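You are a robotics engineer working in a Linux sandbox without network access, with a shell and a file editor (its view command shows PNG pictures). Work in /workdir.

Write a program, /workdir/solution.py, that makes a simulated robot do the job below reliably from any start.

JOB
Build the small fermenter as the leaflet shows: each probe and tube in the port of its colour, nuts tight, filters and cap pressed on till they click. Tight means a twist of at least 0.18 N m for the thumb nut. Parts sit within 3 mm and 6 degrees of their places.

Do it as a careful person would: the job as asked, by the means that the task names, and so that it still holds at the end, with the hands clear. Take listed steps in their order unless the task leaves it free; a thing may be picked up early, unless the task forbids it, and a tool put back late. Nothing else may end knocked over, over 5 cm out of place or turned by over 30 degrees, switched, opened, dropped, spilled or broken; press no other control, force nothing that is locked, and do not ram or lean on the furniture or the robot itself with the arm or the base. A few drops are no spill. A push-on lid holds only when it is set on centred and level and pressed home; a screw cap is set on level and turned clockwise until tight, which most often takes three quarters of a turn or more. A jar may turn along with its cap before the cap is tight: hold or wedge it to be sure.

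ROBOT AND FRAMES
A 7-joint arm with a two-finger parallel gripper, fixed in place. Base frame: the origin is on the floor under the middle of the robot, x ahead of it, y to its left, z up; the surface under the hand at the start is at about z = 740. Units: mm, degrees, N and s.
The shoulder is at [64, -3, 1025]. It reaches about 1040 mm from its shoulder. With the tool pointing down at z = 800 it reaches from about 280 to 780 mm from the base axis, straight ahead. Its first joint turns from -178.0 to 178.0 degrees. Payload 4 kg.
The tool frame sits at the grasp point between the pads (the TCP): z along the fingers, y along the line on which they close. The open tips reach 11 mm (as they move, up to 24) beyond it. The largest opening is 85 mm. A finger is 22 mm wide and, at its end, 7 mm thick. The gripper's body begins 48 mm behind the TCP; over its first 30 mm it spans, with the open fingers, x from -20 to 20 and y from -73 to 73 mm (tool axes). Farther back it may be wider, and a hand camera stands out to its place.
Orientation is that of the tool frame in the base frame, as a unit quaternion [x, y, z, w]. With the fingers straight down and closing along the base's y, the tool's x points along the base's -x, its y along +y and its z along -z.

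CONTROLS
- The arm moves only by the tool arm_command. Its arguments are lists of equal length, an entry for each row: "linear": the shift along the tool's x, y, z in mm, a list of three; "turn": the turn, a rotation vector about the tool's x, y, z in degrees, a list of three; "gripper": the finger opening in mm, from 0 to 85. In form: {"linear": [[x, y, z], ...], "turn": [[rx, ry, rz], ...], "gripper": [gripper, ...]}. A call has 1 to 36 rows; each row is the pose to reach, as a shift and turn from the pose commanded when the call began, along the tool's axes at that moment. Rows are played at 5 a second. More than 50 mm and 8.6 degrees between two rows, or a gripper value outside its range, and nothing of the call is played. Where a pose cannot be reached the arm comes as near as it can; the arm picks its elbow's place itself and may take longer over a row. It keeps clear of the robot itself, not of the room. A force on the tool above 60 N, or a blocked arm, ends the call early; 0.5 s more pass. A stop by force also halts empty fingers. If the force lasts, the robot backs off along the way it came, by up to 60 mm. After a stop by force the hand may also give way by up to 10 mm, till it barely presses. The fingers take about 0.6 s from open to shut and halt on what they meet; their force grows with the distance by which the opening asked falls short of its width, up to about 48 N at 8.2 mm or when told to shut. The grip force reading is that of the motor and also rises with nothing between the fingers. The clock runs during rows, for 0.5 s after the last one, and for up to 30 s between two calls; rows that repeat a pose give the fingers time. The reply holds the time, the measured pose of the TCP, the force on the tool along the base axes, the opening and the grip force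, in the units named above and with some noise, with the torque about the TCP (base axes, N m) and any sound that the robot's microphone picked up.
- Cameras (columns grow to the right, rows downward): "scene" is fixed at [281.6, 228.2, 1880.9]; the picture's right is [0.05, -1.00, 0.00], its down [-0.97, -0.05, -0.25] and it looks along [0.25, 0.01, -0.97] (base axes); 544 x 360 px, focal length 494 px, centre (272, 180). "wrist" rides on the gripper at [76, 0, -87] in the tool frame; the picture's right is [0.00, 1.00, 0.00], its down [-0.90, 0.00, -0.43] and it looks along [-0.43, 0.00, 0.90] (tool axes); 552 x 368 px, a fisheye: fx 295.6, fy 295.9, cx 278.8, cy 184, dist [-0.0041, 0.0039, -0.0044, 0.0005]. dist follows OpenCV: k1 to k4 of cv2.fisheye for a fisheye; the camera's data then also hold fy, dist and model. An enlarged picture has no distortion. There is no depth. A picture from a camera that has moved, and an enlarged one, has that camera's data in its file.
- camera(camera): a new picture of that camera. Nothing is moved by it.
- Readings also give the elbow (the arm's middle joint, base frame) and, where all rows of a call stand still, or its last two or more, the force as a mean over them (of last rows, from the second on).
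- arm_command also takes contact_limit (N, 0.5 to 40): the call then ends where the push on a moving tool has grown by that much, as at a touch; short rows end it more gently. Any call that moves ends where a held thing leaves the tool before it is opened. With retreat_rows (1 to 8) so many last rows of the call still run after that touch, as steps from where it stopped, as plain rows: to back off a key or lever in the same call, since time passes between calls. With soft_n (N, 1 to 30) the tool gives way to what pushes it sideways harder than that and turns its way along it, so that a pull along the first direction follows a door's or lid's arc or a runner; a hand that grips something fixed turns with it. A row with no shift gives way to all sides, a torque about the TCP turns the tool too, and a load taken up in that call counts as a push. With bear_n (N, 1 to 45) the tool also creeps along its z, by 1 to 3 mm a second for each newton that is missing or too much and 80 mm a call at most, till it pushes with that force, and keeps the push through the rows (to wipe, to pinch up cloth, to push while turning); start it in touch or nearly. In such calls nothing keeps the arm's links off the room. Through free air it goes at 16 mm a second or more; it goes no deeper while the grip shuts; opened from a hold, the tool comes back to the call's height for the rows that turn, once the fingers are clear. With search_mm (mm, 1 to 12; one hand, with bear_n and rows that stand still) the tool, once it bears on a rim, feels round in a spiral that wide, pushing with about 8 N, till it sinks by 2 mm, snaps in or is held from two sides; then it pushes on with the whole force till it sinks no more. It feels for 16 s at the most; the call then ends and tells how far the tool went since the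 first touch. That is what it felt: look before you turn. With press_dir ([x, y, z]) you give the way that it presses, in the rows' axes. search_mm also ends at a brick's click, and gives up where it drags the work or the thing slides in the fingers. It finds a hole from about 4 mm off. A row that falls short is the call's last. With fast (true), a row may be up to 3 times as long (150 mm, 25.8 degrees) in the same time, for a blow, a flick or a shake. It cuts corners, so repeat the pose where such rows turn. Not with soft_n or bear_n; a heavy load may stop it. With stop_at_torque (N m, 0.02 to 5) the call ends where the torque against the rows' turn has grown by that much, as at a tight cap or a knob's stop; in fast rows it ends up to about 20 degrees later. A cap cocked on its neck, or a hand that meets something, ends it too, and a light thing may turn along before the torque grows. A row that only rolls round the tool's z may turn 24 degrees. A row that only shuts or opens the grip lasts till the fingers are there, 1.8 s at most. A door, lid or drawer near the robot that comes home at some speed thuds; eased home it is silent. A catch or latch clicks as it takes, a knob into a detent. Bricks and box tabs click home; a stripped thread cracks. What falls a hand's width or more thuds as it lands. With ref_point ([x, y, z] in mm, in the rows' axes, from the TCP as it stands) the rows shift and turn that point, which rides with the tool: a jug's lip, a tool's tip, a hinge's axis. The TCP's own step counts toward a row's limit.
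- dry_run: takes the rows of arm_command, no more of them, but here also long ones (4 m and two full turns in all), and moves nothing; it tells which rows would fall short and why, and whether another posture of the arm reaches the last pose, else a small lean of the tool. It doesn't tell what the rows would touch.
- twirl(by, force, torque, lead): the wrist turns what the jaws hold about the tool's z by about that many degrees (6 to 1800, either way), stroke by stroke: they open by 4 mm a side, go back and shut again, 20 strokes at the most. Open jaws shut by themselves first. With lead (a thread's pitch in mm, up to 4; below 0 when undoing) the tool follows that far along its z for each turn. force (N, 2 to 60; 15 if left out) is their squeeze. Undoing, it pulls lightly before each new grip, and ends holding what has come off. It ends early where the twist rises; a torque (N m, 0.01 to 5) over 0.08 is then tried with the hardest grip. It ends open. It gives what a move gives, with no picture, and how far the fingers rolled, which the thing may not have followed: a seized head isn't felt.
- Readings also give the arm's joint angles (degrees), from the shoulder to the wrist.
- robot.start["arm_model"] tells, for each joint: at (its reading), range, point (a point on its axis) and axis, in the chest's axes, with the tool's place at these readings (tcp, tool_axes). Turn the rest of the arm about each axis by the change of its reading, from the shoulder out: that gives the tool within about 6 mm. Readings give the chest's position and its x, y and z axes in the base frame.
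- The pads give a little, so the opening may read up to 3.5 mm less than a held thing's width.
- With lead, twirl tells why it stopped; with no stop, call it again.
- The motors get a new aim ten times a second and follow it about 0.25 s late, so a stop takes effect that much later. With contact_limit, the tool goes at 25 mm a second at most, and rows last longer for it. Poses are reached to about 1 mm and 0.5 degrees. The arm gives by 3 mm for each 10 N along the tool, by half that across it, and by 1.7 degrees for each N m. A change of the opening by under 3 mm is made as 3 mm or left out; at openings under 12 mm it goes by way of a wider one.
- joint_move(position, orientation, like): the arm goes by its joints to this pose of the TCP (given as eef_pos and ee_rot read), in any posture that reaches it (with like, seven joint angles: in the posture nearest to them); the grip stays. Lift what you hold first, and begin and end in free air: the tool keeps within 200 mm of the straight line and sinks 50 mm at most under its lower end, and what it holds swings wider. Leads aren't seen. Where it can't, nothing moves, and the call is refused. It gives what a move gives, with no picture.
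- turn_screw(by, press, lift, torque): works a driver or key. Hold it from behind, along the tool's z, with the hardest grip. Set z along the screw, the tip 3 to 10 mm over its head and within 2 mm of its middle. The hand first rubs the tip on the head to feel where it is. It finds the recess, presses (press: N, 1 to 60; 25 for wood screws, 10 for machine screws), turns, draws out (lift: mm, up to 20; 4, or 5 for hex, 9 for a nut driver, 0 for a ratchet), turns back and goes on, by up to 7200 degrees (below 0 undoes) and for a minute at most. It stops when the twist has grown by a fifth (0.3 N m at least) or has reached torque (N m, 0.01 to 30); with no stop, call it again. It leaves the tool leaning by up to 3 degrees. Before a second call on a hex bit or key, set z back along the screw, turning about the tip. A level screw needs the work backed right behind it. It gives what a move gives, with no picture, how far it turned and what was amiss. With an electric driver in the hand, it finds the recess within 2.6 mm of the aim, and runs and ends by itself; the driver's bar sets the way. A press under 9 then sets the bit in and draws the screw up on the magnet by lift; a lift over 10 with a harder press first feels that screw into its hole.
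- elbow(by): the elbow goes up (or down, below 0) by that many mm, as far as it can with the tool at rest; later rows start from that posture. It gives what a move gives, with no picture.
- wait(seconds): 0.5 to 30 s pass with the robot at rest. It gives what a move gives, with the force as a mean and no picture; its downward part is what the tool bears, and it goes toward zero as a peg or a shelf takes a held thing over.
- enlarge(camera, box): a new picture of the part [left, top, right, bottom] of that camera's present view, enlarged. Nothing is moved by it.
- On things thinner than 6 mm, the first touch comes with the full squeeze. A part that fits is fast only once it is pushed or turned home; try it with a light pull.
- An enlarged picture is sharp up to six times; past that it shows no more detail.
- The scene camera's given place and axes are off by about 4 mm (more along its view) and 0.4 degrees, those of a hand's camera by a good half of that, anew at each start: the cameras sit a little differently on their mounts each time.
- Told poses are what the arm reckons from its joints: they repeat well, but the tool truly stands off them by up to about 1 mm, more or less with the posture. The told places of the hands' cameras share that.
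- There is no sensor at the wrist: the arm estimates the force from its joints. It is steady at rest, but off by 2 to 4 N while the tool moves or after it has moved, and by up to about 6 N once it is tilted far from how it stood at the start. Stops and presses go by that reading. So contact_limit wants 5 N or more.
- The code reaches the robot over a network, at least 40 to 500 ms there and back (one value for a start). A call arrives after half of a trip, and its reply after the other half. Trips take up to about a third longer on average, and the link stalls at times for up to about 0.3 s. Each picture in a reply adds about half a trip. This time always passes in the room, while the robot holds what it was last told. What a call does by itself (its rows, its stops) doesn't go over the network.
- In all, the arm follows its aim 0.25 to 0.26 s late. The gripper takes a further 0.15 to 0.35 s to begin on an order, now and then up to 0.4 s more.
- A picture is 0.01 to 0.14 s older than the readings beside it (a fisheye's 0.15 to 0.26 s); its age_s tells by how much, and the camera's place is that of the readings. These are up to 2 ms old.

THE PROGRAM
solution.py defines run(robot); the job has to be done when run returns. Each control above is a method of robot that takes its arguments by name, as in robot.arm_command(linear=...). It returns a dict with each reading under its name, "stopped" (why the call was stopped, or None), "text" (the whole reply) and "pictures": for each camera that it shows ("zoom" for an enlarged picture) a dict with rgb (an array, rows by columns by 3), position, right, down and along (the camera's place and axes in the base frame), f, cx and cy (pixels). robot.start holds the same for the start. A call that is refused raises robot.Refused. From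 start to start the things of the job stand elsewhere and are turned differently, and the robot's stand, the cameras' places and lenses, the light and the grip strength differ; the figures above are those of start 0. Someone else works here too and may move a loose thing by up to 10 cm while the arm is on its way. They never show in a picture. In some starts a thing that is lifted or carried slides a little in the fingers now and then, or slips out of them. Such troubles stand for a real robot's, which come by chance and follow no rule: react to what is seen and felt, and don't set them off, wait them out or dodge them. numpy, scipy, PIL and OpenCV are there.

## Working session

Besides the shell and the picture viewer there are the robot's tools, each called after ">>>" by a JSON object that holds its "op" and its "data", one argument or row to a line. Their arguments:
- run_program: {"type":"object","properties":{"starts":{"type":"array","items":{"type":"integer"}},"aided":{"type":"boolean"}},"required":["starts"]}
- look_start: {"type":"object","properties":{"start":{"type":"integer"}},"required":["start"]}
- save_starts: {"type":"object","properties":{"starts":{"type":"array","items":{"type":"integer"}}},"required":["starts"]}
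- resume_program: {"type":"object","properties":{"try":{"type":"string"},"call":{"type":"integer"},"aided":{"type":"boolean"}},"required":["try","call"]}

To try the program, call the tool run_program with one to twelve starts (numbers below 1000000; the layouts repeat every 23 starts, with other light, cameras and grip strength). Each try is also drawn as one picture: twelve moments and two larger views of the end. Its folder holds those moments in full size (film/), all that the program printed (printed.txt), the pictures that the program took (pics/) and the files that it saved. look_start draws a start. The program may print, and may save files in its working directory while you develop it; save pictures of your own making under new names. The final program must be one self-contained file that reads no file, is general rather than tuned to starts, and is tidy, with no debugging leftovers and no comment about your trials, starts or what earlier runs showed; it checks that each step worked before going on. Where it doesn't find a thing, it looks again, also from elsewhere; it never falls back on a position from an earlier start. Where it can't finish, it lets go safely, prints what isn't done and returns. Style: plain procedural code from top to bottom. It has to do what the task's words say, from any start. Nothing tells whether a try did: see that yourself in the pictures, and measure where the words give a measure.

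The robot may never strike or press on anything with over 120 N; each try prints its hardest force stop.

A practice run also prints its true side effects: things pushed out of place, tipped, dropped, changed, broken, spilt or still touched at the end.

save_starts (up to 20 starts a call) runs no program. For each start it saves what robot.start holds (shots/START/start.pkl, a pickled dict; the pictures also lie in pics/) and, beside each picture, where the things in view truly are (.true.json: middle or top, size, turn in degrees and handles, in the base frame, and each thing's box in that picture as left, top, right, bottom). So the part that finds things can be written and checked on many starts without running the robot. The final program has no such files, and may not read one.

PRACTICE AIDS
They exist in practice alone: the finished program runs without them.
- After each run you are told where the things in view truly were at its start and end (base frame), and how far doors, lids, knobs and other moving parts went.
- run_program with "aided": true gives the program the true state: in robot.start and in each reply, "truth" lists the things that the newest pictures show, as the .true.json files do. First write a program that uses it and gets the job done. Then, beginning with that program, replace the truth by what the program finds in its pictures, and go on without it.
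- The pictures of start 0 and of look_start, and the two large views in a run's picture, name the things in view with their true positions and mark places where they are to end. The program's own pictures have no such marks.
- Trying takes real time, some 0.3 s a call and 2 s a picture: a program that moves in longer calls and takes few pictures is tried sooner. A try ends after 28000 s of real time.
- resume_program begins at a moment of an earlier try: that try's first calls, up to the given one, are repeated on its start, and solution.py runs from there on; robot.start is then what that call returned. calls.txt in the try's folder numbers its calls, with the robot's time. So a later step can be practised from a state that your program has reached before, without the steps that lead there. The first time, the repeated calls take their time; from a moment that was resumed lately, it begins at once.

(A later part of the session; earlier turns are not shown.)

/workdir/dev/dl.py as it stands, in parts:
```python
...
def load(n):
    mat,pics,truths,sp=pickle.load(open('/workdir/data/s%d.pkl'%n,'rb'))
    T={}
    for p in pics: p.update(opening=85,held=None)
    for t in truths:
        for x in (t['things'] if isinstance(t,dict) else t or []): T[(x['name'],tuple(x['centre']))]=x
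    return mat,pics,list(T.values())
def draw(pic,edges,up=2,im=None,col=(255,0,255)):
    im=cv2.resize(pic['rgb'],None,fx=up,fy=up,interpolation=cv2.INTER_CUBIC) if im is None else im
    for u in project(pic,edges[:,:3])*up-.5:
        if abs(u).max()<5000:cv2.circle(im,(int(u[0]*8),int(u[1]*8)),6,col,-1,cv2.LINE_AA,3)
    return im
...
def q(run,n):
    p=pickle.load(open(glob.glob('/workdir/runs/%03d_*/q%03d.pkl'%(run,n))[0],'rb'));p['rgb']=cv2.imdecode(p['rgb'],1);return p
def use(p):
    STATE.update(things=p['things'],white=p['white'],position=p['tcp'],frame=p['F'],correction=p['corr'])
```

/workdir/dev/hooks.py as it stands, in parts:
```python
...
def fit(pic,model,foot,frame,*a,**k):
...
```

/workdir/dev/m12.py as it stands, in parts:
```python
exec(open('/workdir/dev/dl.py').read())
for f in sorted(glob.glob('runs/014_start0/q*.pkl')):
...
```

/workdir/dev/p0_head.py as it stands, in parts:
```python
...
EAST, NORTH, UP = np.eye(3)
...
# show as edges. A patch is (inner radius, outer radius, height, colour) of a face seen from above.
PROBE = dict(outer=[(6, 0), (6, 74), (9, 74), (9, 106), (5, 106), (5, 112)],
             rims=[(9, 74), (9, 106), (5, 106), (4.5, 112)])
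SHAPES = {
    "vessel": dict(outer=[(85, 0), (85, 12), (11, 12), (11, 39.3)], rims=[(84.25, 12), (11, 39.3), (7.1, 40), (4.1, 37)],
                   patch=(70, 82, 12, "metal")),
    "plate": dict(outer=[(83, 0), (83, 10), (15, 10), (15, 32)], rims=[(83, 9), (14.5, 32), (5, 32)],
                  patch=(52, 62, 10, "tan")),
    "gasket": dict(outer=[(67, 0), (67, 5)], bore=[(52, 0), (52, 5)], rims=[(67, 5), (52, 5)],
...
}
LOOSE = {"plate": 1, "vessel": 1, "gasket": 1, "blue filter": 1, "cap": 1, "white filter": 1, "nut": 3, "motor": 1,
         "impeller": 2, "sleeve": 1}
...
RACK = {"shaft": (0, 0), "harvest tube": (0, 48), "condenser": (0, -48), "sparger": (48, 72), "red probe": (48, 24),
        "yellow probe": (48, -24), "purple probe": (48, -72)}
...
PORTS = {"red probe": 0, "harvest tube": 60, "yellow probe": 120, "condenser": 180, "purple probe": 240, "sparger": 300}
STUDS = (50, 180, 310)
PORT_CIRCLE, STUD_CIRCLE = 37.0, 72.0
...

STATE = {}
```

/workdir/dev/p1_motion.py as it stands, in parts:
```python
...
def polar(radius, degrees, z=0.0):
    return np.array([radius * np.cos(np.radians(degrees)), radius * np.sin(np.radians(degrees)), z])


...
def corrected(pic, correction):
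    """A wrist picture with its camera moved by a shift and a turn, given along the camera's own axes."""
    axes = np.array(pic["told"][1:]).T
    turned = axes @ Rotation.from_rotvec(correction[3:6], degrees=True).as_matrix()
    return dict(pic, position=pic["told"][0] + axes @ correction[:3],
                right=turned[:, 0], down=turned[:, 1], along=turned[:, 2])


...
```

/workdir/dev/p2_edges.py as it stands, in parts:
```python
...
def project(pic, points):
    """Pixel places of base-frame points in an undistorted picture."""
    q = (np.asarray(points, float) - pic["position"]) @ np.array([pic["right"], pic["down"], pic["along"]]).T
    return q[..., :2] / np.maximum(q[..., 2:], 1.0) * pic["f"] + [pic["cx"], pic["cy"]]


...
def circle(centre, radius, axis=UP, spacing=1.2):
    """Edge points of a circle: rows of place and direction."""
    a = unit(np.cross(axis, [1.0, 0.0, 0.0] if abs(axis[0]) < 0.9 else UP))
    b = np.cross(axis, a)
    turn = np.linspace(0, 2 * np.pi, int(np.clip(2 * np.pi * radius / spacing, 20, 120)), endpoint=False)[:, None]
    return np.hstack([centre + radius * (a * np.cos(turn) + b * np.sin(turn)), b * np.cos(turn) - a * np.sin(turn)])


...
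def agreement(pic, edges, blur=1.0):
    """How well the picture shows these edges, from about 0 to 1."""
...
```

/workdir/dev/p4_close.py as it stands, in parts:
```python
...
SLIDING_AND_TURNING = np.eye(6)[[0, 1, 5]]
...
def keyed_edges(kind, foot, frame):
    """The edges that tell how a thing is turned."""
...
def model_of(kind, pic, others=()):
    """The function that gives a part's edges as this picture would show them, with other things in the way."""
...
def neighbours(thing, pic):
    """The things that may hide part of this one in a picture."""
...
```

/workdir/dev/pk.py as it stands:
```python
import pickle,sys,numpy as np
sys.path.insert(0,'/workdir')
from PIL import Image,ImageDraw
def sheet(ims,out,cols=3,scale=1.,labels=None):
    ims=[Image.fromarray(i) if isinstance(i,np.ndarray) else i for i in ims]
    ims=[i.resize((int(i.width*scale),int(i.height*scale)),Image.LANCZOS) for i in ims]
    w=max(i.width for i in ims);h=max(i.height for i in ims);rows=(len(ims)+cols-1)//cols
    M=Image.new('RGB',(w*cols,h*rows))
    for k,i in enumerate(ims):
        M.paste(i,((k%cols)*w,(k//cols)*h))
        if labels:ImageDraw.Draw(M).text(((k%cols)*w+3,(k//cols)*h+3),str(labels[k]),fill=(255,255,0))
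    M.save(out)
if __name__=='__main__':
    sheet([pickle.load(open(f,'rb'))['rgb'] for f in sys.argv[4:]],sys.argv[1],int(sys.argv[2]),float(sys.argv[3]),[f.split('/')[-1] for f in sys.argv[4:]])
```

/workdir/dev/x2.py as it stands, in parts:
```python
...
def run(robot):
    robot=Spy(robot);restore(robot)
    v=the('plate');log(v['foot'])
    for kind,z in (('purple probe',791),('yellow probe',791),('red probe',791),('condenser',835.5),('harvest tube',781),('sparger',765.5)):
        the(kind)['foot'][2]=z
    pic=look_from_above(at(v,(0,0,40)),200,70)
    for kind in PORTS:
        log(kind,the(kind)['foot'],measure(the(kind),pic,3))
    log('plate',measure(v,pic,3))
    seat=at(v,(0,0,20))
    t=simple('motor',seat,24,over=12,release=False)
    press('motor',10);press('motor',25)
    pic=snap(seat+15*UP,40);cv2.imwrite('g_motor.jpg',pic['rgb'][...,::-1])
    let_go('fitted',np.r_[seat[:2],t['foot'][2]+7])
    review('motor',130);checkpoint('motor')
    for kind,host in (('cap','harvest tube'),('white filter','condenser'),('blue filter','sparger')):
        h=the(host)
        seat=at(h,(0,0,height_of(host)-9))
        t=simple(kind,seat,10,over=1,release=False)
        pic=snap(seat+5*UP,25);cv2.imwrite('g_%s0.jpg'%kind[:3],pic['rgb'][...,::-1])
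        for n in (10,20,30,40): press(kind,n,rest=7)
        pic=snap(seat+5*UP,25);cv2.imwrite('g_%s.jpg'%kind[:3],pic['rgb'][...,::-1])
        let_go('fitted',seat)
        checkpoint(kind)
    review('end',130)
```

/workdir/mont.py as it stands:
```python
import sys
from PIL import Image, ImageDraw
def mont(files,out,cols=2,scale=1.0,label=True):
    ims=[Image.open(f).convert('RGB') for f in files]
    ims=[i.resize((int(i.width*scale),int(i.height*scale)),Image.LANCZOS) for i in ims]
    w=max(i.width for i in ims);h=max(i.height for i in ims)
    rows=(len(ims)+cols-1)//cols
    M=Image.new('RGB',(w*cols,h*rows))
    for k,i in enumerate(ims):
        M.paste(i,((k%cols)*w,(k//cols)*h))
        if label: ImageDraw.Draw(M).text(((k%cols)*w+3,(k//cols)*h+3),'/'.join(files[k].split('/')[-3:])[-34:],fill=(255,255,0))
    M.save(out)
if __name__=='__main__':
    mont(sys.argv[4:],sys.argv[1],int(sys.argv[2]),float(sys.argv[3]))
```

View /workdir/m.png

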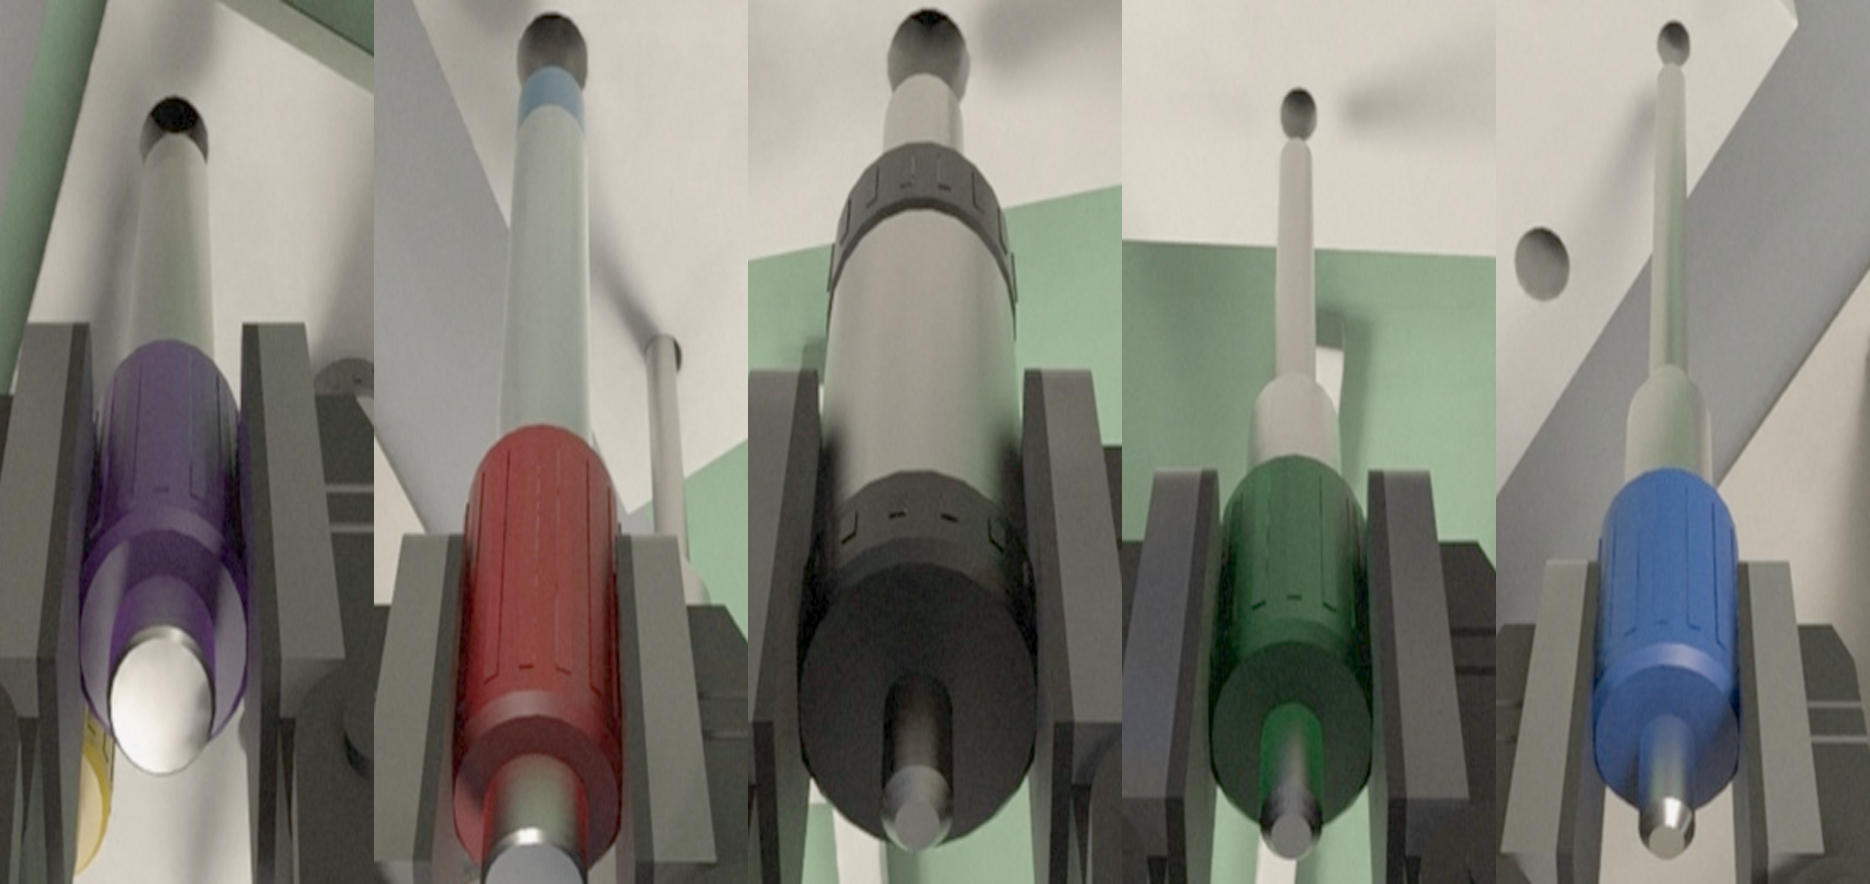

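```bash
cd /workdir && cat > dev/shape.py <<'E'
exec(open('/workdir/dev/dl.py').read())
def probe(p): return dict(outer=[(4.5,0),(p['rs'],1.5),(p['rs'],p['zb']),(p['rh'],p['zb']),(p['rh'],p['zc']),(p['rt'],p['zt']),(p['rn'],p['zt']),(p['rn'],p['zn']),(p['rq'],112)],
    rims=[(p['rs'],p['z0']),(p['rh'],p['zb']),(p['rh'],p['zc']),(p['rt'],p['zt']),(p['rn'],p['zt']),(p['rq'],112)])
def tube(H):
    def f(p): return dict(outer=[(2,0),(3,1),(3,p['zp']),(p['rs'],p['zp']),(p['rs'],p['zb']),(p['rh'],p['zb']),(p['rh'],p['zc']),(p['rt'],p['zt']),(p['rn'],p['zt']),(p['rn'],p['zn']),(p['rq'],H)],
    rims=[(3,p['z0']),(p['rs'],p['zp']),(p['rh'],p['zb']),(p['rh'],p['zc']),(p['rt'],p['zt']),(p['rn'],p['zt']),(p['rn'],p['zn']),(p['rq'],H)])
    return f
def cond(p): return dict(outer=[(4.5,0),(p['rs'],1.5),(p['rs'],p['zb']),(p['rh'],p['zb']),(p['rh'],p['z1']),(p['rm'],p['z1']),(p['rm'],p['z2']),(p['rh'],p['z2']),(p['rh'],p['zc']),(p['rt'],p['zt']),(p['rn'],p['zt']),(p['rn'],p['zn']),(p['rq'],95)],
    rims=[(p['rs'],p['z0']),(p['rh'],p['zb']),(p['rm'],p['z1']),(p['rh'],p['z2']),(p['rt'],p['zt']),(p['rn'],p['zt']),(p['rn'],p['zn']),(p['rq'],95)])
def cap(p): return dict(outer=[(p['r'],0),(p['r'],p['zc']),(p['rt'],p['zt'])],rims=[(p['r'],p['z0']),(p['r'],p['zm']),(p['r'],p['zc']),(p['rt'],p['zt'])])
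def filt(p): return dict(outer=[(8.5,0),(8.5,p['zb']),(p['r'],p['zb']),(p['r'],p['zc']),(p['rt'],p['zt']),(p['rn'],p['zt']),(p['rn'],p['zn'])],rims=[(p['r'],p['zb']),(p['r'],p['zc']),(p['rt'],p['zt']),(p['rn'],p['zt']),(p['rn'],p['zn'])])
def nut(p): return dict(outer=[(p['r'],0),(p['r'],p['zc']),(p['rt'],p['zt'])],bore=[(4.2,0),(4.2,14),(p['rb'],p['zt'])],rims=[(p['r'],p['z0']),(p['rt'],p['zt']),(p['rb'],p['zt'])])
def sleeve(p): return dict(outer=[(p['r'],0),(p['r'],20)],bore=[(p['rb'],0),(p['rb'],p['zb']),(p['rc'],20)],rims=[(p['r'],p['z0']),(p['r'],p['zt']),(p['rc'],p['zt']),(p['rb'],p['zb'])])
def shaft(p): return dict(outer=[(2.5,0),(p['r'],1.5),(p['r'],p['zc']),(p['rt'],134)],rims=[(p['r'],p['z0']),(p['r'],p['zc']),(p['rt'],134)])
fitted=[(22,359),(22,388),(21,343)]
J={'probe':(probe,dict(rs=6,z0=1.5,zb=75,rh=8.8,zc=103.5,rt=7.5,zt=105,rn=5,zn=111.5,rq=4.6),
   [('purple probe',21,n) for n in(218,223,225,229)]+[('yellow probe',21,n) for n in(242,247,249,253)]+[('red probe',21,n) for n in(264,269,271,275)]+[(k+' probe',22,359) for k in('red','yellow','purple')]),
 'harvest tube':(tube(116),dict(rs=6,z0=1,zp=70,zb=85,rh=8.8,zc=105.5,rt=7.5,zt=107,rn=3,zn=114.5,rq=2),[('harvest tube',21,n) for n in(310,315,317,321,343)]+[('harvest tube',22,359)]),
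 'sparger':(tube(131),dict(rs=6,z0=1,zp=85,zb=100,rh=8.8,zc=120.5,rt=7.5,zt=122,rn=3,zn=129.5,rq=2),[('sparger',21,n) for n in(332,337,339,343)]+[('sparger',22,359)]),
 'condenser':(cond,dict(rs=6,z0=1.5,zb=30,rh=11.3,z1=39,rm=11,z2=78,zc=85,rt=10.5,zt=86,rn=3,zn=93.5,rq=2),[('condenser',21,n) for n in(286,291,293,297,343)]+[('condenser',22,359)]),
 'cap':(cap,dict(r=8.5,z0=0,zm=9,zc=16,rt=6.5,zt=18.3),[('cap',22,n) for n in(392,397,399,403)]),
 'white filter':(filt,dict(r=16,zb=10,zc=18,rt=15,zt=19,rn=3,zn=27),[('white filter',22,n) for n in(419,424,426,430)]),
 'blue filter':(filt,dict(r=13,zb=10,zc=18,rt=12,zt=19,rn=3,zn=27),[('blue filter',22,n) for n in(446,451,453,457)]),
 'nut':(nut,dict(r=13,z0=0,zc=14,rt=12.6,zt=14.5,rb=4.6),[('nut',16,n) for n in(218,223,225,229)]+[('nut',19,n) for n in(252,257,259,263)]),
 'sleeve':(sleeve,dict(r=8.8,z0=0,zt=20,rc=6.5,rb=4.5,zb=18),[('sleeve',13,n) for n in(117,122,124,128)]),
 'shaft':(shaft,dict(r=4,z0=1.5,zc=132.5,rt=2.5),[('shaft',12,n) for n in(65,70,72,76)]),
}
Z={'purple probe':791,'yellow probe':791,'red probe':791,'condenser':835.5,'harvest tube':781,'sparger':765.5}
for name in sys.argv[1:]:
    mk,P,lst=J[name];V=[]
    for kind,r,n in lst:
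        p=q(r,n);use(p);ts=[t for t in p['things'] if t['kind']==kind]
        t=min(ts,key=lambda t:np.linalg.norm(project(p,t['foot'])-276)-1e4*(t['where']=='held'))
        if t['where']=='fitted' and kind in Z: t['foot'][2]=Z[kind]
        V.append([p,t,t['foot'].copy(),t['frame'].copy()])
    def edges(v,P):
        p,t,f,F=v;use(p);SHAPES[t['kind']]=dict(SHAPES[t['kind']],**mk(P))
        return model_of(t['kind'],p,neighbours(t,p) if t['where']!='held' else ())
    def total(P): return np.mean([agreement(v[0],edges(v,P)(v[2],v[3],v[0]['position']),1.0) for v in V])
    for it in range(3):
        for v in V:
            p,t,f,F=v;rack=t['kind'] in RACK
            fr=np.eye(6)[[0,1,3,4]] if rack else np.eye(6)[[0,1]]
            v[2],v[3],s=fit(p,edges(v,P),f,F,fr,[2,2,1,1][:len(fr)],2 if it==0 else 0)
            if it==2: print('  ',t['kind'],t['where'],(v[2]-t['foot']),np.degrees(v[3][:2,2]),'%.2f'%s)
        for k in P:
            c=[P[k]+d for d in ((-2,-1,-.5,0,.5,1,2) if k[0]=='z' and it==0 else (-.5,-.25,0,.25,.5) if k[0]=='z' or it==0 else (-.15,0,.15))]
            P[k]=round(max(c,key=lambda x:total(dict(P,**{k:x}))),2)
    print(name,P,'%.2f'%total(P),flush=True)
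    cv2.imwrite('/tmp/sh_%s.png'%name[:4],np.hstack([draw(v[0],edges(v,P)(v[2],v[3],v[0]['position']),1)[:,138:414] for v in V[:4]])[...,::-1])
E
(python dev/shape.py probe cap nut shaft sleeve > /tmp/s1.txt 2>&1 &) ; python dev/shape.py 'harvest tube' sparger condenser 'white filter' 'blue filter'; sleep 45; cat /tmp/s1.txt
```

```text
   harvest tube loose [-0.07 -2.02  0.  ] [-0.06  0.11] 0.61
   harvest tube held [-1.76  0.74  0.  ] [ 0.33 -0.47] 0.46
   harvest tube held [ 0.86 -0.83  0.  ] [-0.24 -0.44] 0.58
   harvest tube held [-0.5  -1.15  0.  ] [-0.72  0.11] 0.55
   harvest tube fitted [-0.95  3.04  0.  ] [ 1.05 -1.34] 0.60
   harvest tube fitted [-2.23 -1.85  0.  ] [1.51 0.93] 0.62
harvest tube {'rs': 6.15, 'z0': 1, 'zp': 67.25, 'zb': 85, 'rh': 8.8, 'zc': 106.0, 'rt': 8.0, 'zt': 107, 'rn': 3, 'zn': 114.75, 'rq': 1.75} 0.57
   sparger loose [ 0.5  -1.84  0.  ] [ 1.05 -0.81] 0.58
   sparger held [-1.72  0.39  0.  ] [ 0.81 -0.25] 0.46
   sparger held [-2.34  2.58  0.  ] [ 1.27 -0.96] 0.58
   sparger held [ 0.57 -3.16  0.  ] [-0.52  1.96] 0.65
   sparger fitted [ 2.95 -2.69  0.  ] [-1.33  1.22] 0.62
sparger {'rs': 6.15, 'z0': 1.25, 'zp': 82.0, 'zb': 100, 'rh': 9.05, 'zc': 120.75, 'rt': 8.0, 'zt': 121.75, 'rn': 3, 'zn': 129.5, 'rq': 1.75} 0.58
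   condenser loose [-1.8  -1.18  0.  ] [ 1.08 -0.04] 0.66
   condenser held [-1.5  -0.08  0.  ] [ 1.21 -0.36] 0.47
   condenser held [ 0.7  -1.36  0.  ] [-0.53 -0.06] 0.56
   condenser held [ 1.58 -0.31  0.  ] [-1.58 -0.17] 0.53
   condenser fitted [2.64 0.98 0.  ] [-0.47 -0.56] 0.66
   condenser fitted [ 3.63 -0.29  0.  ] [-1.56  0.12] 0.56
condenser {'rs': 6, 'z0': 2.0, 'zb': 29.5, 'rh': 11.3, 'z1': 39.25, 'rm': 11.15, 'z2': 77.5, 'zc': 84.5, 'rt': 10.65, 'zt': 86, 'rn': 3.15, 'zn': 94.0, 'rq': 1.75} 0.58
   white filter loose [1.17 0.32 0.  ] [0. 0.] 0.72
   white filter held [-0.11  0.05  0.  ] [-0. -0.] 0.60
   white filter held [-0.03 -0.16  0.  ] [-0. -0.] 0.59
   white filter held [ 0.14 -0.01  0.  ] [-0.17 -0.06] 0.63
white filter {'r': 16, 'zb': 10.5, 'zc': 18.25, 'rt': 15, 'zt': 19.25, 'rn': 3, 'zn': 26.25} 0.64
   blue filter loose [-0.55 -0.84  0.  ] [0. 0.] 0.78
   blue filter held [-0.64 -0.42  0.  ] [-0. -0.] 0.62
   blue filter held [-0.5  -0.56  0.  ] [-0. -0.] 0.68
   blue filter held [-0.11 -0.75  0.  ] [0.05 0.29] 0.56
blue filter {'r': 13, 'zb': 10.75, 'zc': 18, 'rt': 12, 'zt': 19, 'rn': 3, 'zn': 26} 0.66
   purple probe loose [ 1.19 -1.85  0.  ] [-0.02  0.33] 0.59
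   purple probe held [-0.02 -0.5   0.  ] [0.16 0.15] 0.51
   purple probe held [ 0.23 -2.35  0.  ] [0.05 0.24] 0.58
   purple probe held [1.16 0.18 0.  ] [-0.78 -0.22] 0.58
   yellow probe loose [ 0.89 -1.79  0.  ] [-0.2   0.34] 0.65
   yellow probe held [ 0.42 -0.44  0.  ] [-0.08 -0.07] 0.47
   yellow probe held [ 1.28 -3.73  0.  ] [-0.26  0.25] 0.52
   yellow probe held [ 2.96 -2.12  0.  ] [-2.03  1.34] 0.54
   red probe loose [ 1.74 -1.53  0.  ] [-0.52  0.43] 0.53
   red probe held [-1.63  0.05  0.  ] [ 0.66 -0.35] 0.46
   red probe held [0.7  1.45 0.  ] [-0.82 -1.97] 0.53
   red probe held [ 2.76 -0.03  0.  ] [-1.68 -0.29] 0.66
   red probe fitted [ 3.6  -2.18  0.  ] [-2.1   1.09] 0.56
   yellow probe fitted [ 4.78 -8.05  0.  ] [-2.48  4.13] 0.63
   purple probe fitted [ 2.57 -2.96  0.  ] [-1.34  1.7 ] 0.57
probe {'rs': 6, 'z0': 2.5, 'zb': 75, 'rh': 8.8, 'zc': 103.25, 'rt': 8.0, 'zt': 105, 'rn': 5, 'zn': 112.5, 'rq': 4.6} 0.56
   cap loose [-0.45 -0.61  0.  ] [0. 0.] 0.65
   cap held [-0.33 -0.1   0.  ] [0. 0.] 0.54
   cap held [-0.31 -0.34  0.  ] [0. 0.] 0.59
   cap held [ 0.2  -0.45  0.  ] [0.07 0.12] 0.58
cap {'r': 8.5, 'z0': 0.5, 'zm': 10, 'zc': 16, 'rt': 6.5, 'zt': 18.05} 0.59
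   nut loose [-0.7  -1.17  0.  ] [0. 0.] 0.60
   nut held [-0.37 -0.03  0.  ] [ 0. -0.] 0.57
   nut held [-0.44 -0.72  0.  ] [1.1  0.49] 0.49
   nut held [-0.23 -0.57  0.  ] [ 0.09 -0.17] 0.48
   nut loose [-0.49  1.09  0.  ] [0. 0.] 0.58
   nut held [-0.95 -0.25  0.  ] [ 0. -0.] 0.58
   nut held [-0.39 -0.22  0.  ] [ 0. -0.] 0.64
   nut held [0.03 0.11 0.  ] [ 0.22 -0.2 ] 0.59
nut {'r': 13.15, 'z0': 0.0, 'zc': 11.25, 'rt': 12.6, 'zt': 14.5, 'rb': 4.85} 0.58
   shaft loose [-4.69 -1.73  0.  ] [2.01 0.14] 0.67
   shaft held [-5.35  0.66  0.  ] [ 3.95 -0.08] 0.49
   shaft held [ 8.68 -0.62  0.  ] [-0.26  0.2 ] 0.56
   shaft held [-0.38  0.33  0.  ] [ 0.15 -0.47] 0.56
shaft {'r': 4, 'z0': 1.5, 'zc': 132.5, 'rt': 2.5} 0.57
   sleeve loose [-0.97 -0.78  0.  ] [0. 0.] 0.59
   sleeve held [ 0.08 -0.22  0.  ] [0. 0.] 0.53
   sleeve held [0.36 0.32 0.  ] [0.36 0.49] 0.53
   sleeve held [-0.99 -0.35  0.  ] [0.2  0.23] 0.48
sleeve {'r': 8.55, 'z0': -1, 'zt': 20, 'rc': 6.5, 'rb': 4.5, 'zb': 18} 0.53
```

```bash
cd /workdir && python - <<'E'
import re
s=open('dev/p0_head.py').read()
a=s.index('PROBE = dict(');b=s.index('LOOSE = {')
s=s[:a]+'''PROBE = dict(outer=[(4.5, 0), (6, 2), (6, 75), (8.8, 75), (8.8, 103.3), (8, 105), (5, 105), (5, 112)],
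             rims=[(6, 2.3), (8.8, 75), (8.8, 103.3), (8, 105), (5, 105), (4.6, 112.3)])
SHAPES = {
    "vessel": dict(outer=[(85, 0), (85, 12), (11, 12), (11, 39.3)],
                   rims=[(84.25, 12), (11, 39.3), (7.1, 40), (4.1, 37)], patch=(70, 82, 12, "metal")),
    "plate": dict(outer=[(83, 0), (83, 10), (15, 10), (15, 32)],
                  rims=[(83, 9), (14.5, 32), (5, 32)], patch=(52, 62, 10, "tan")),
    "gasket": dict(outer=[(67, 0), (67, 5)], bore=[(52, 0), (52, 5)],
                   rims=[(67, 5), (52, 5)], patch=(54, 65, 5, "red")),
    "motor": dict(outer=[(19, 0), (19, 72)],
                  rims=[(16.5, 72), (19, 66), (19, 24), (19, 0)], patch=(0, 14, 72, "metal")),
    "impeller": dict(outer=[(9, 0), (9, 7), (17, 7), (17, 9), (9, 9), (9, 18)], bore=[(4.5, 0), (4.5, 16), (6.5, 18)],
                     rims=[(17, 9), (9, 18), (6.5, 18), (4.5, 16)], patch=(7, 16, 11, "metal")),
    "nut": dict(outer=[(13, 0), (13, 14.5)], bore=[(4.2, 0), (4.2, 14), (4.8, 14.5)],
                rims=[(12.7, 14.5), (4.8, 14.5), (13, 0)], patch=(6, 11.5, 14.5, "black")),
    "white filter": dict(outer=[(8.5, 0), (8.5, 10.5), (16, 10.5), (16, 18), (15, 19), (3, 19), (3, 26)],
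                         rims=[(16, 18.2), (15, 19.2), (16, 10.5), (3, 26)], patch=(4, 14, 19, "white")),
    "blue filter": dict(outer=[(8.5, 0), (8.5, 10.5), (13, 10.5), (13, 18), (12, 19), (3, 19), (3, 26)],
                        rims=[(13, 18), (12, 19), (13, 10.5), (3, 26)], patch=(6, 11.5, 19, "blue")),
    "sleeve": dict(outer=[(8.7, 0), (8.7, 20)], bore=[(4.5, 0), (4.5, 18), (6.5, 20)],
                   rims=[(8.7, 20), (6.5, 20), (4.5, 18), (8.7, 0)], patch=(6.5, 8.2, 20, "white")),
    "cap": dict(outer=[(8.5, 0), (8.5, 16), (6.5, 18)],
                rims=[(8.5, 16), (6.5, 18), (8.5, 0.5)], patch=(0, 8, 14, "green")),
    "shaft": dict(outer=[(2.5, 0), (4, 1.5), (4, 132.5), (2.5, 134)], rims=[(4, 1.5), (4, 132.5), (2.5, 134)]),
    "purple probe": dict(PROBE, patch=(0, 8, 92, "purple")),
    "yellow probe": dict(PROBE, patch=(0, 8, 92, "yellow")),
    "red probe": dict(PROBE, patch=(0, 8, 92, "red")),
    "condenser": dict(outer=[(4.5, 0), (6, 2), (6, 30), (11.2, 30), (11.2, 84.5), (10.6, 86), (3, 86), (3, 95)],
                      rims=[(6, 2), (11.3, 29.5), (11.2, 39.2), (11.3, 77.5), (10.6, 86), (3, 94), (1.8, 95)],
                      patch=(0, 10, 84, "black")),
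    "harvest tube": dict(outer=[(3, 0), (3, 67), (6, 67), (6, 85), (8.9, 85), (8.9, 106), (8, 107), (3, 107), (3, 116)],
                         rims=[(3, 1), (6, 67), (8.9, 85), (8.9, 106), (8, 107), (3, 114.7), (1.8, 116)],
                         patch=(0, 8, 97, "green")),
    "sparger": dict(outer=[(3, 0), (3, 82), (6, 82), (6, 100), (8.9, 100), (8.9, 121), (8, 122), (3, 122), (3, 131)],
                    rims=[(3, 1), (6, 82), (8.9, 100), (8.9, 121), (8, 122), (3, 129.7), (1.8, 131)],
                    patch=(0, 8, 112, "blue")),
}
'''+s[b:]
s=s.replace('''
STATE = {}
''','''# The steps of the leaflet: the part, the angle and radius of its seat round the vessel's axis, the seat's height over
# the table, the way from first touch down to the seat, and how far the part may slide down there by itself.
STEPS = [("shaft", 0, 0, 16, 24, 0), ("impeller", 0, 0, 40, 110, 66), ("sleeve", 0, 0, 58, 92, 48),
         ("impeller", 0, 0, 78, 72, 30), ("gasket", 0, 0, 105, 31, 9), ("plate", 0, 0, 110, 40, 0)]
STEPS += [("nut", angle, STUD_CIRCLE, 127, 9, 0) for angle in STUDS]
STEPS += [(kind, PORTS[kind], PORT_CIRCLE, 126 - stem, stem, 0) for kind, stem in (
    ("purple probe", 75), ("yellow probe", 75), ("red probe", 75), ("condenser", 30), ("harvest tube", 85), ("sparger", 100))]
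STEPS += [("motor", 0, 0, 121, 29, 0), ("cap", PORTS["harvest tube"], PORT_CIRCLE, 149, 8, 0),
          ("white filter", PORTS["condenser"], PORT_CIRCLE, 183, 8, 0),
          ("blue filter", PORTS["sparger"], PORT_CIRCLE, 149, 8, 0)]
# Push-on parts, with the height of the face that the finger tips press on and the opening for it.
PUSH_ON = {"cap": (18, 0), "white filter": (19, 12), "blue filter": (19, 12)}
PITCH, THREAD_RUN, TIGHT = 1.25, 7.0, 0.22

STATE = {}
''')
open('dev/p0_head.py','w').write(s)
E
cat dev/m10.py; ls shots | head -30; ls shots/0 shots/0/pics 2>/dev/null; python - <<'E'
import pickle
mat,pics,truths,sp=pickle.load(open('/workdir/data/s1.pkl','rb'))
print(mat,len(pics),len(truths),sp if not hasattr(sp,'keys') else sp.keys());print(truths[0] if not isinstance(truths[0],list) else truths[0][:2])
E
cd runs/014_start0; python ../../mont.py /workdir/m.png 4 0.75 $(ls f*.jpg | head -12)
```

```text
exec(open('/workdir/dev/dl.py').read())
NM={'plate':'head plate','vessel':'fermenter vessel','gasket':'gasket ring','motor':'stirrer motor','impeller':'impeller','nut':'thumb nut','sleeve':'spacer sleeve'}
rows=[]
for n in [int(a) for a in sys.argv[1:]] or STARTS:
    mat,pics,T=load(n);t0=time.time()
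    STATE['camera_place']=np.array([75.65,0,-87.87]);STATE['camera_axes']=np.array([[0,1,0],[-.9028,0,-.4302],[-.4302,0,.9028]]).T
    find_mat(pics[0]);mat=STATE['mat'];pics=pics[1:]
    s,foot,yaw=find_rack(pics);t=[t for t in T if t['name']=='stirrer shaft'][0]
    out='%2d %s rack %.2f e%.0f/%.0f|'%(n,np.round([mat[1]-mat[0],mat[3]-mat[2]]),s,span(foot,t['centre']),yaw-t['yaw']-90)
    taken=[(*(foot+spin(yaw)@[24,u,0])[:2],45) for u in(-60,-20,20,60)]
    row=[]
    for kind,cnt in LOOSE.items():
        c=candidates(pics,kind,(mat[0]-10,mat[1]+25,mat[2]-10,mat[3]+10),taken,cnt+1)
        out+=' '+kind[:3]
        for s,f in c[:cnt]:
            taken.append((f[0],f[1],radius_of(kind)))
            e=min([span(f,t['centre']) for t in T if t['name']==NM.get(kind)] or [0])
            out+=' %d'%(100*s)+('!%d'%e if e>4.5 and not(kind=='nut' and e>20) else '')
            if kind in('nut','white filter','blue filter','cap'):
                best=min(pics,key=lambda p:np.linalg.norm(project(p,f)-[276,230]));row.append(cv2.getRectSubPix(best['rgb'],(60,60),tuple(project(best,f+[0,0,10]))))
        out+='(%d)'%(100*c[-1][0])
    rows.append(np.vstack(row));print(out,'%.0fs'%(time.time()-t0),flush=True)
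cv2.imwrite('v/s.png',cv2.resize(np.hstack(rows),None,fx=1.5,fy=1.5)[...,::-1])
0
1
10
11
12
13
14
15
16
17
18
19
2
23
24
25
26
27
28
29
3
30
31
32
33
34
35
36
37
38
shots/0:
pics
start.pkl

shots/0/pics:
000_scene.json
000_scene.png
000_scene.true.json
000_wrist.json
000_wrist.png
000_wrist.true.json
(np.float64(204.0), np.float64(744.0), np.float64(-352.0), np.float64(740.0)) 9 10 dict_keys(['scene', 'wrist'])
[{'name': 'fermenter vessel', 'centre': [593.0, 179.0, 808.0], 'size': [170.0, 170.0, 136.0], 'yaw': 99.0, 'tilt': 0, 'foot_top_z': [740.0, 876.0]}, {'name': 'stirrer shaft', 'centre': [690.0, -128.0, 812.0], 'size': [8.0, 8.0, 134.0], 'yaw': -95.0, 'tilt': 0, 'foot_top_z': [745.0, 879.0]}]
```

View /workdir/m.png

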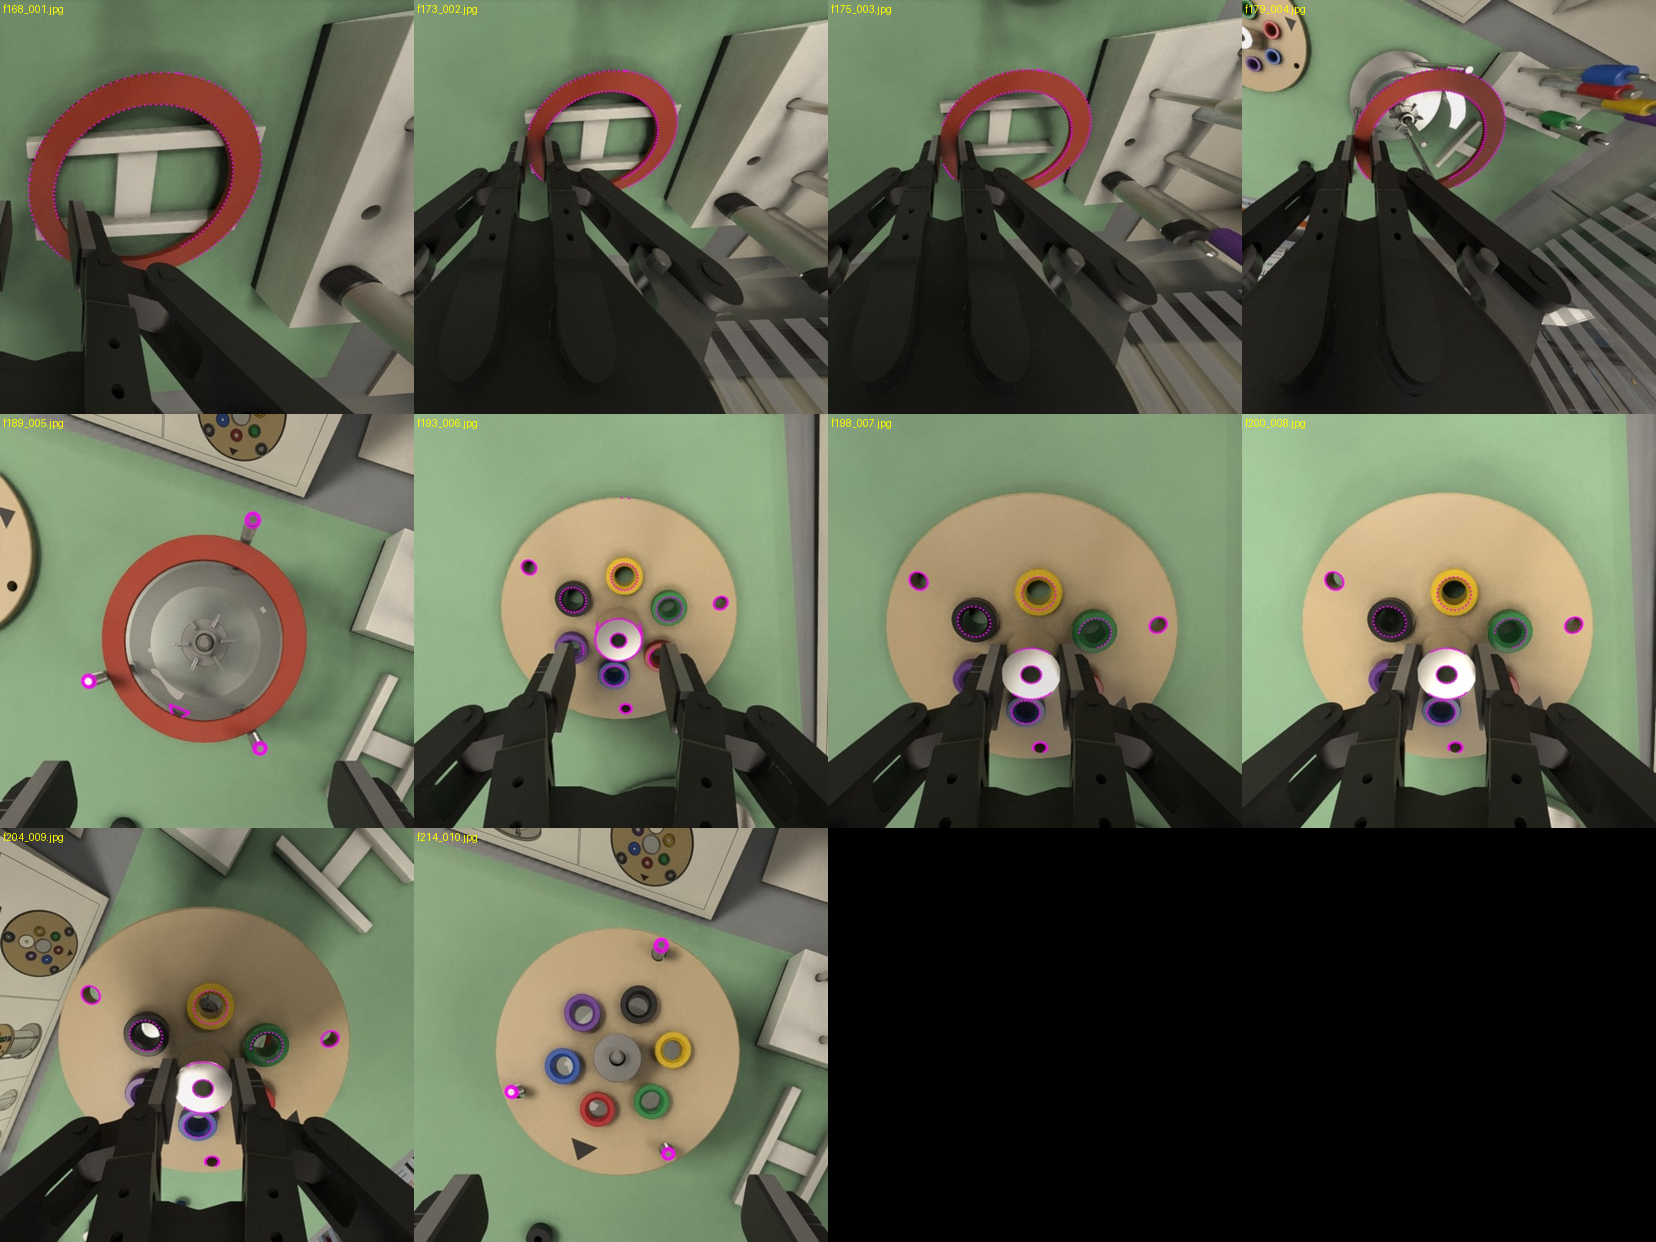

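```bash
cd /workdir && cat > /tmp/a.py <<'E'
exec(open('/workdir/dev/dl.py').read())
V=[]
for r,n in [(14,193),(14,198),(14,214),(12,34),(12,38),(12,42),(12,45),(12,49),(12,52),(12,56),(21,229),(21,253),(16,229)]:
    p=q(r,n);use(p)
    if r==12: p=corrected(p,q(14,193)['corr'])
    t=[t for t in p['things'] if t['kind']=='plate'][0]
    f,F,s=fit(p,lambda f,r,e:keyed_edges('plate',f,r),t['foot'],t['frame'],SLIDING_AND_TURNING,[5,5,5],6);V.append((p,f,F));print(r,n,f,'%.2f'%s)
def scan(name,centres,rs,zs):
    print(name,'   r',np.array(rs))
    for z in zs:
        print('z%5.1f'%z,np.array([np.mean([agreement(p,np.vstack([circle(f+F@(c+z*UP),r,F[:,2]) for c in centres]),1.0) for p,f,F in V]) for r in rs]))
scan('rim',[np.zeros(3)],np.arange(81,84.1,.3),[7,8,9,10])
scan('port',[polar(37,a) for a in PORTS.values()],np.arange(10.4,12.7,.2),[13,14,15,16])
scan('portin',[polar(37,a) for a in PORTS.values()],np.arange(6,9.3,.3),[14,15,16])
scan('boss',[np.zeros(3)],np.arange(13.5,15.6,.2),[30,31,32])
E
python /tmp/a.py
```

```text
14 193 [618.15 413.64 740.  ] 0.63
14 198 [617.62 413.57 740.  ] 0.60
14 214 [602.37 161.26 850.  ] 0.58
12 34 [618.36 413.85 740.  ] 0.85
12 38 [618.26 413.86 740.  ] 0.84
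12 42 [618.5  413.78 740.  ] 0.86
12 45 [618.42 413.83 740.  ] 0.85
12 49 [618.3  413.59 740.  ] 0.86
12 52 [618.22 413.85 740.  ] 0.85
12 56 [618.23 414.08 740.  ] 0.85
21 229 [601.9  161.44 850.  ] 0.32
21 253 [603.4  161.46 850.  ] 0.32
16 229 [603.95 159.65 850.  ] 0.38
rim    r [81.  81.3 81.6 81.9 82.2 82.5 82.8 83.1 83.4 83.7 84. ]
z  7.0 [0.02 0.03 0.07 0.11 0.19 0.29 0.43 0.56 0.64 0.65 0.58]
z  8.0 [0.03 0.05 0.11 0.2  0.31 0.46 0.6  0.69 0.68 0.59 0.47]
z  9.0 [0.05 0.12 0.23 0.36 0.51 0.63 0.7  0.68 0.58 0.44 0.34]
z 10.0 [0.13 0.24 0.4  0.56 0.66 0.69 0.64 0.55 0.42 0.31 0.26]
port    r [10.4 10.6 10.8 11.  11.2 11.4 11.6 11.8 12.  12.2 12.4 12.6]
z 13.0 [0.24 0.28 0.32 0.36 0.39 0.42 0.47 0.52 0.57 0.61 0.61 0.59]
z 14.0 [0.21 0.26 0.32 0.37 0.41 0.45 0.5  0.56 0.61 0.64 0.63 0.59]
z 15.0 [0.2  0.26 0.32 0.38 0.43 0.48 0.54 0.6  0.65 0.66 0.63 0.56]
z 16.0 [0.2  0.26 0.33 0.4  0.47 0.53 0.58 0.63 0.66 0.64 0.59 0.52]
portin    r [6.  6.3 6.6 6.9 7.2 7.5 7.8 8.1 8.4 8.7 9.  9.3]
z 14.0 [0.49 0.58 0.61 0.54 0.41 0.32 0.34 0.45 0.55 0.56 0.47 0.34]
z 15.0 [0.49 0.57 0.58 0.51 0.38 0.29 0.32 0.48 0.62 0.62 0.48 0.31]
z 16.0 [0.48 0.53 0.53 0.47 0.37 0.29 0.34 0.52 0.66 0.64 0.47 0.28]
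boss    r [13.5 13.7 13.9 14.1 14.3 14.5 14.7 14.9 15.1 15.3 15.5]
z 30.0 [0.11 0.18 0.27 0.38 0.48 0.54 0.55 0.5  0.43 0.35 0.29]
z 31.0 [0.11 0.2  0.31 0.43 0.54 0.59 0.58 0.51 0.42 0.34 0.28]
z 32.0 [0.13 0.23 0.36 0.49 0.59 0.62 0.59 0.5  0.39 0.3  0.24]
```

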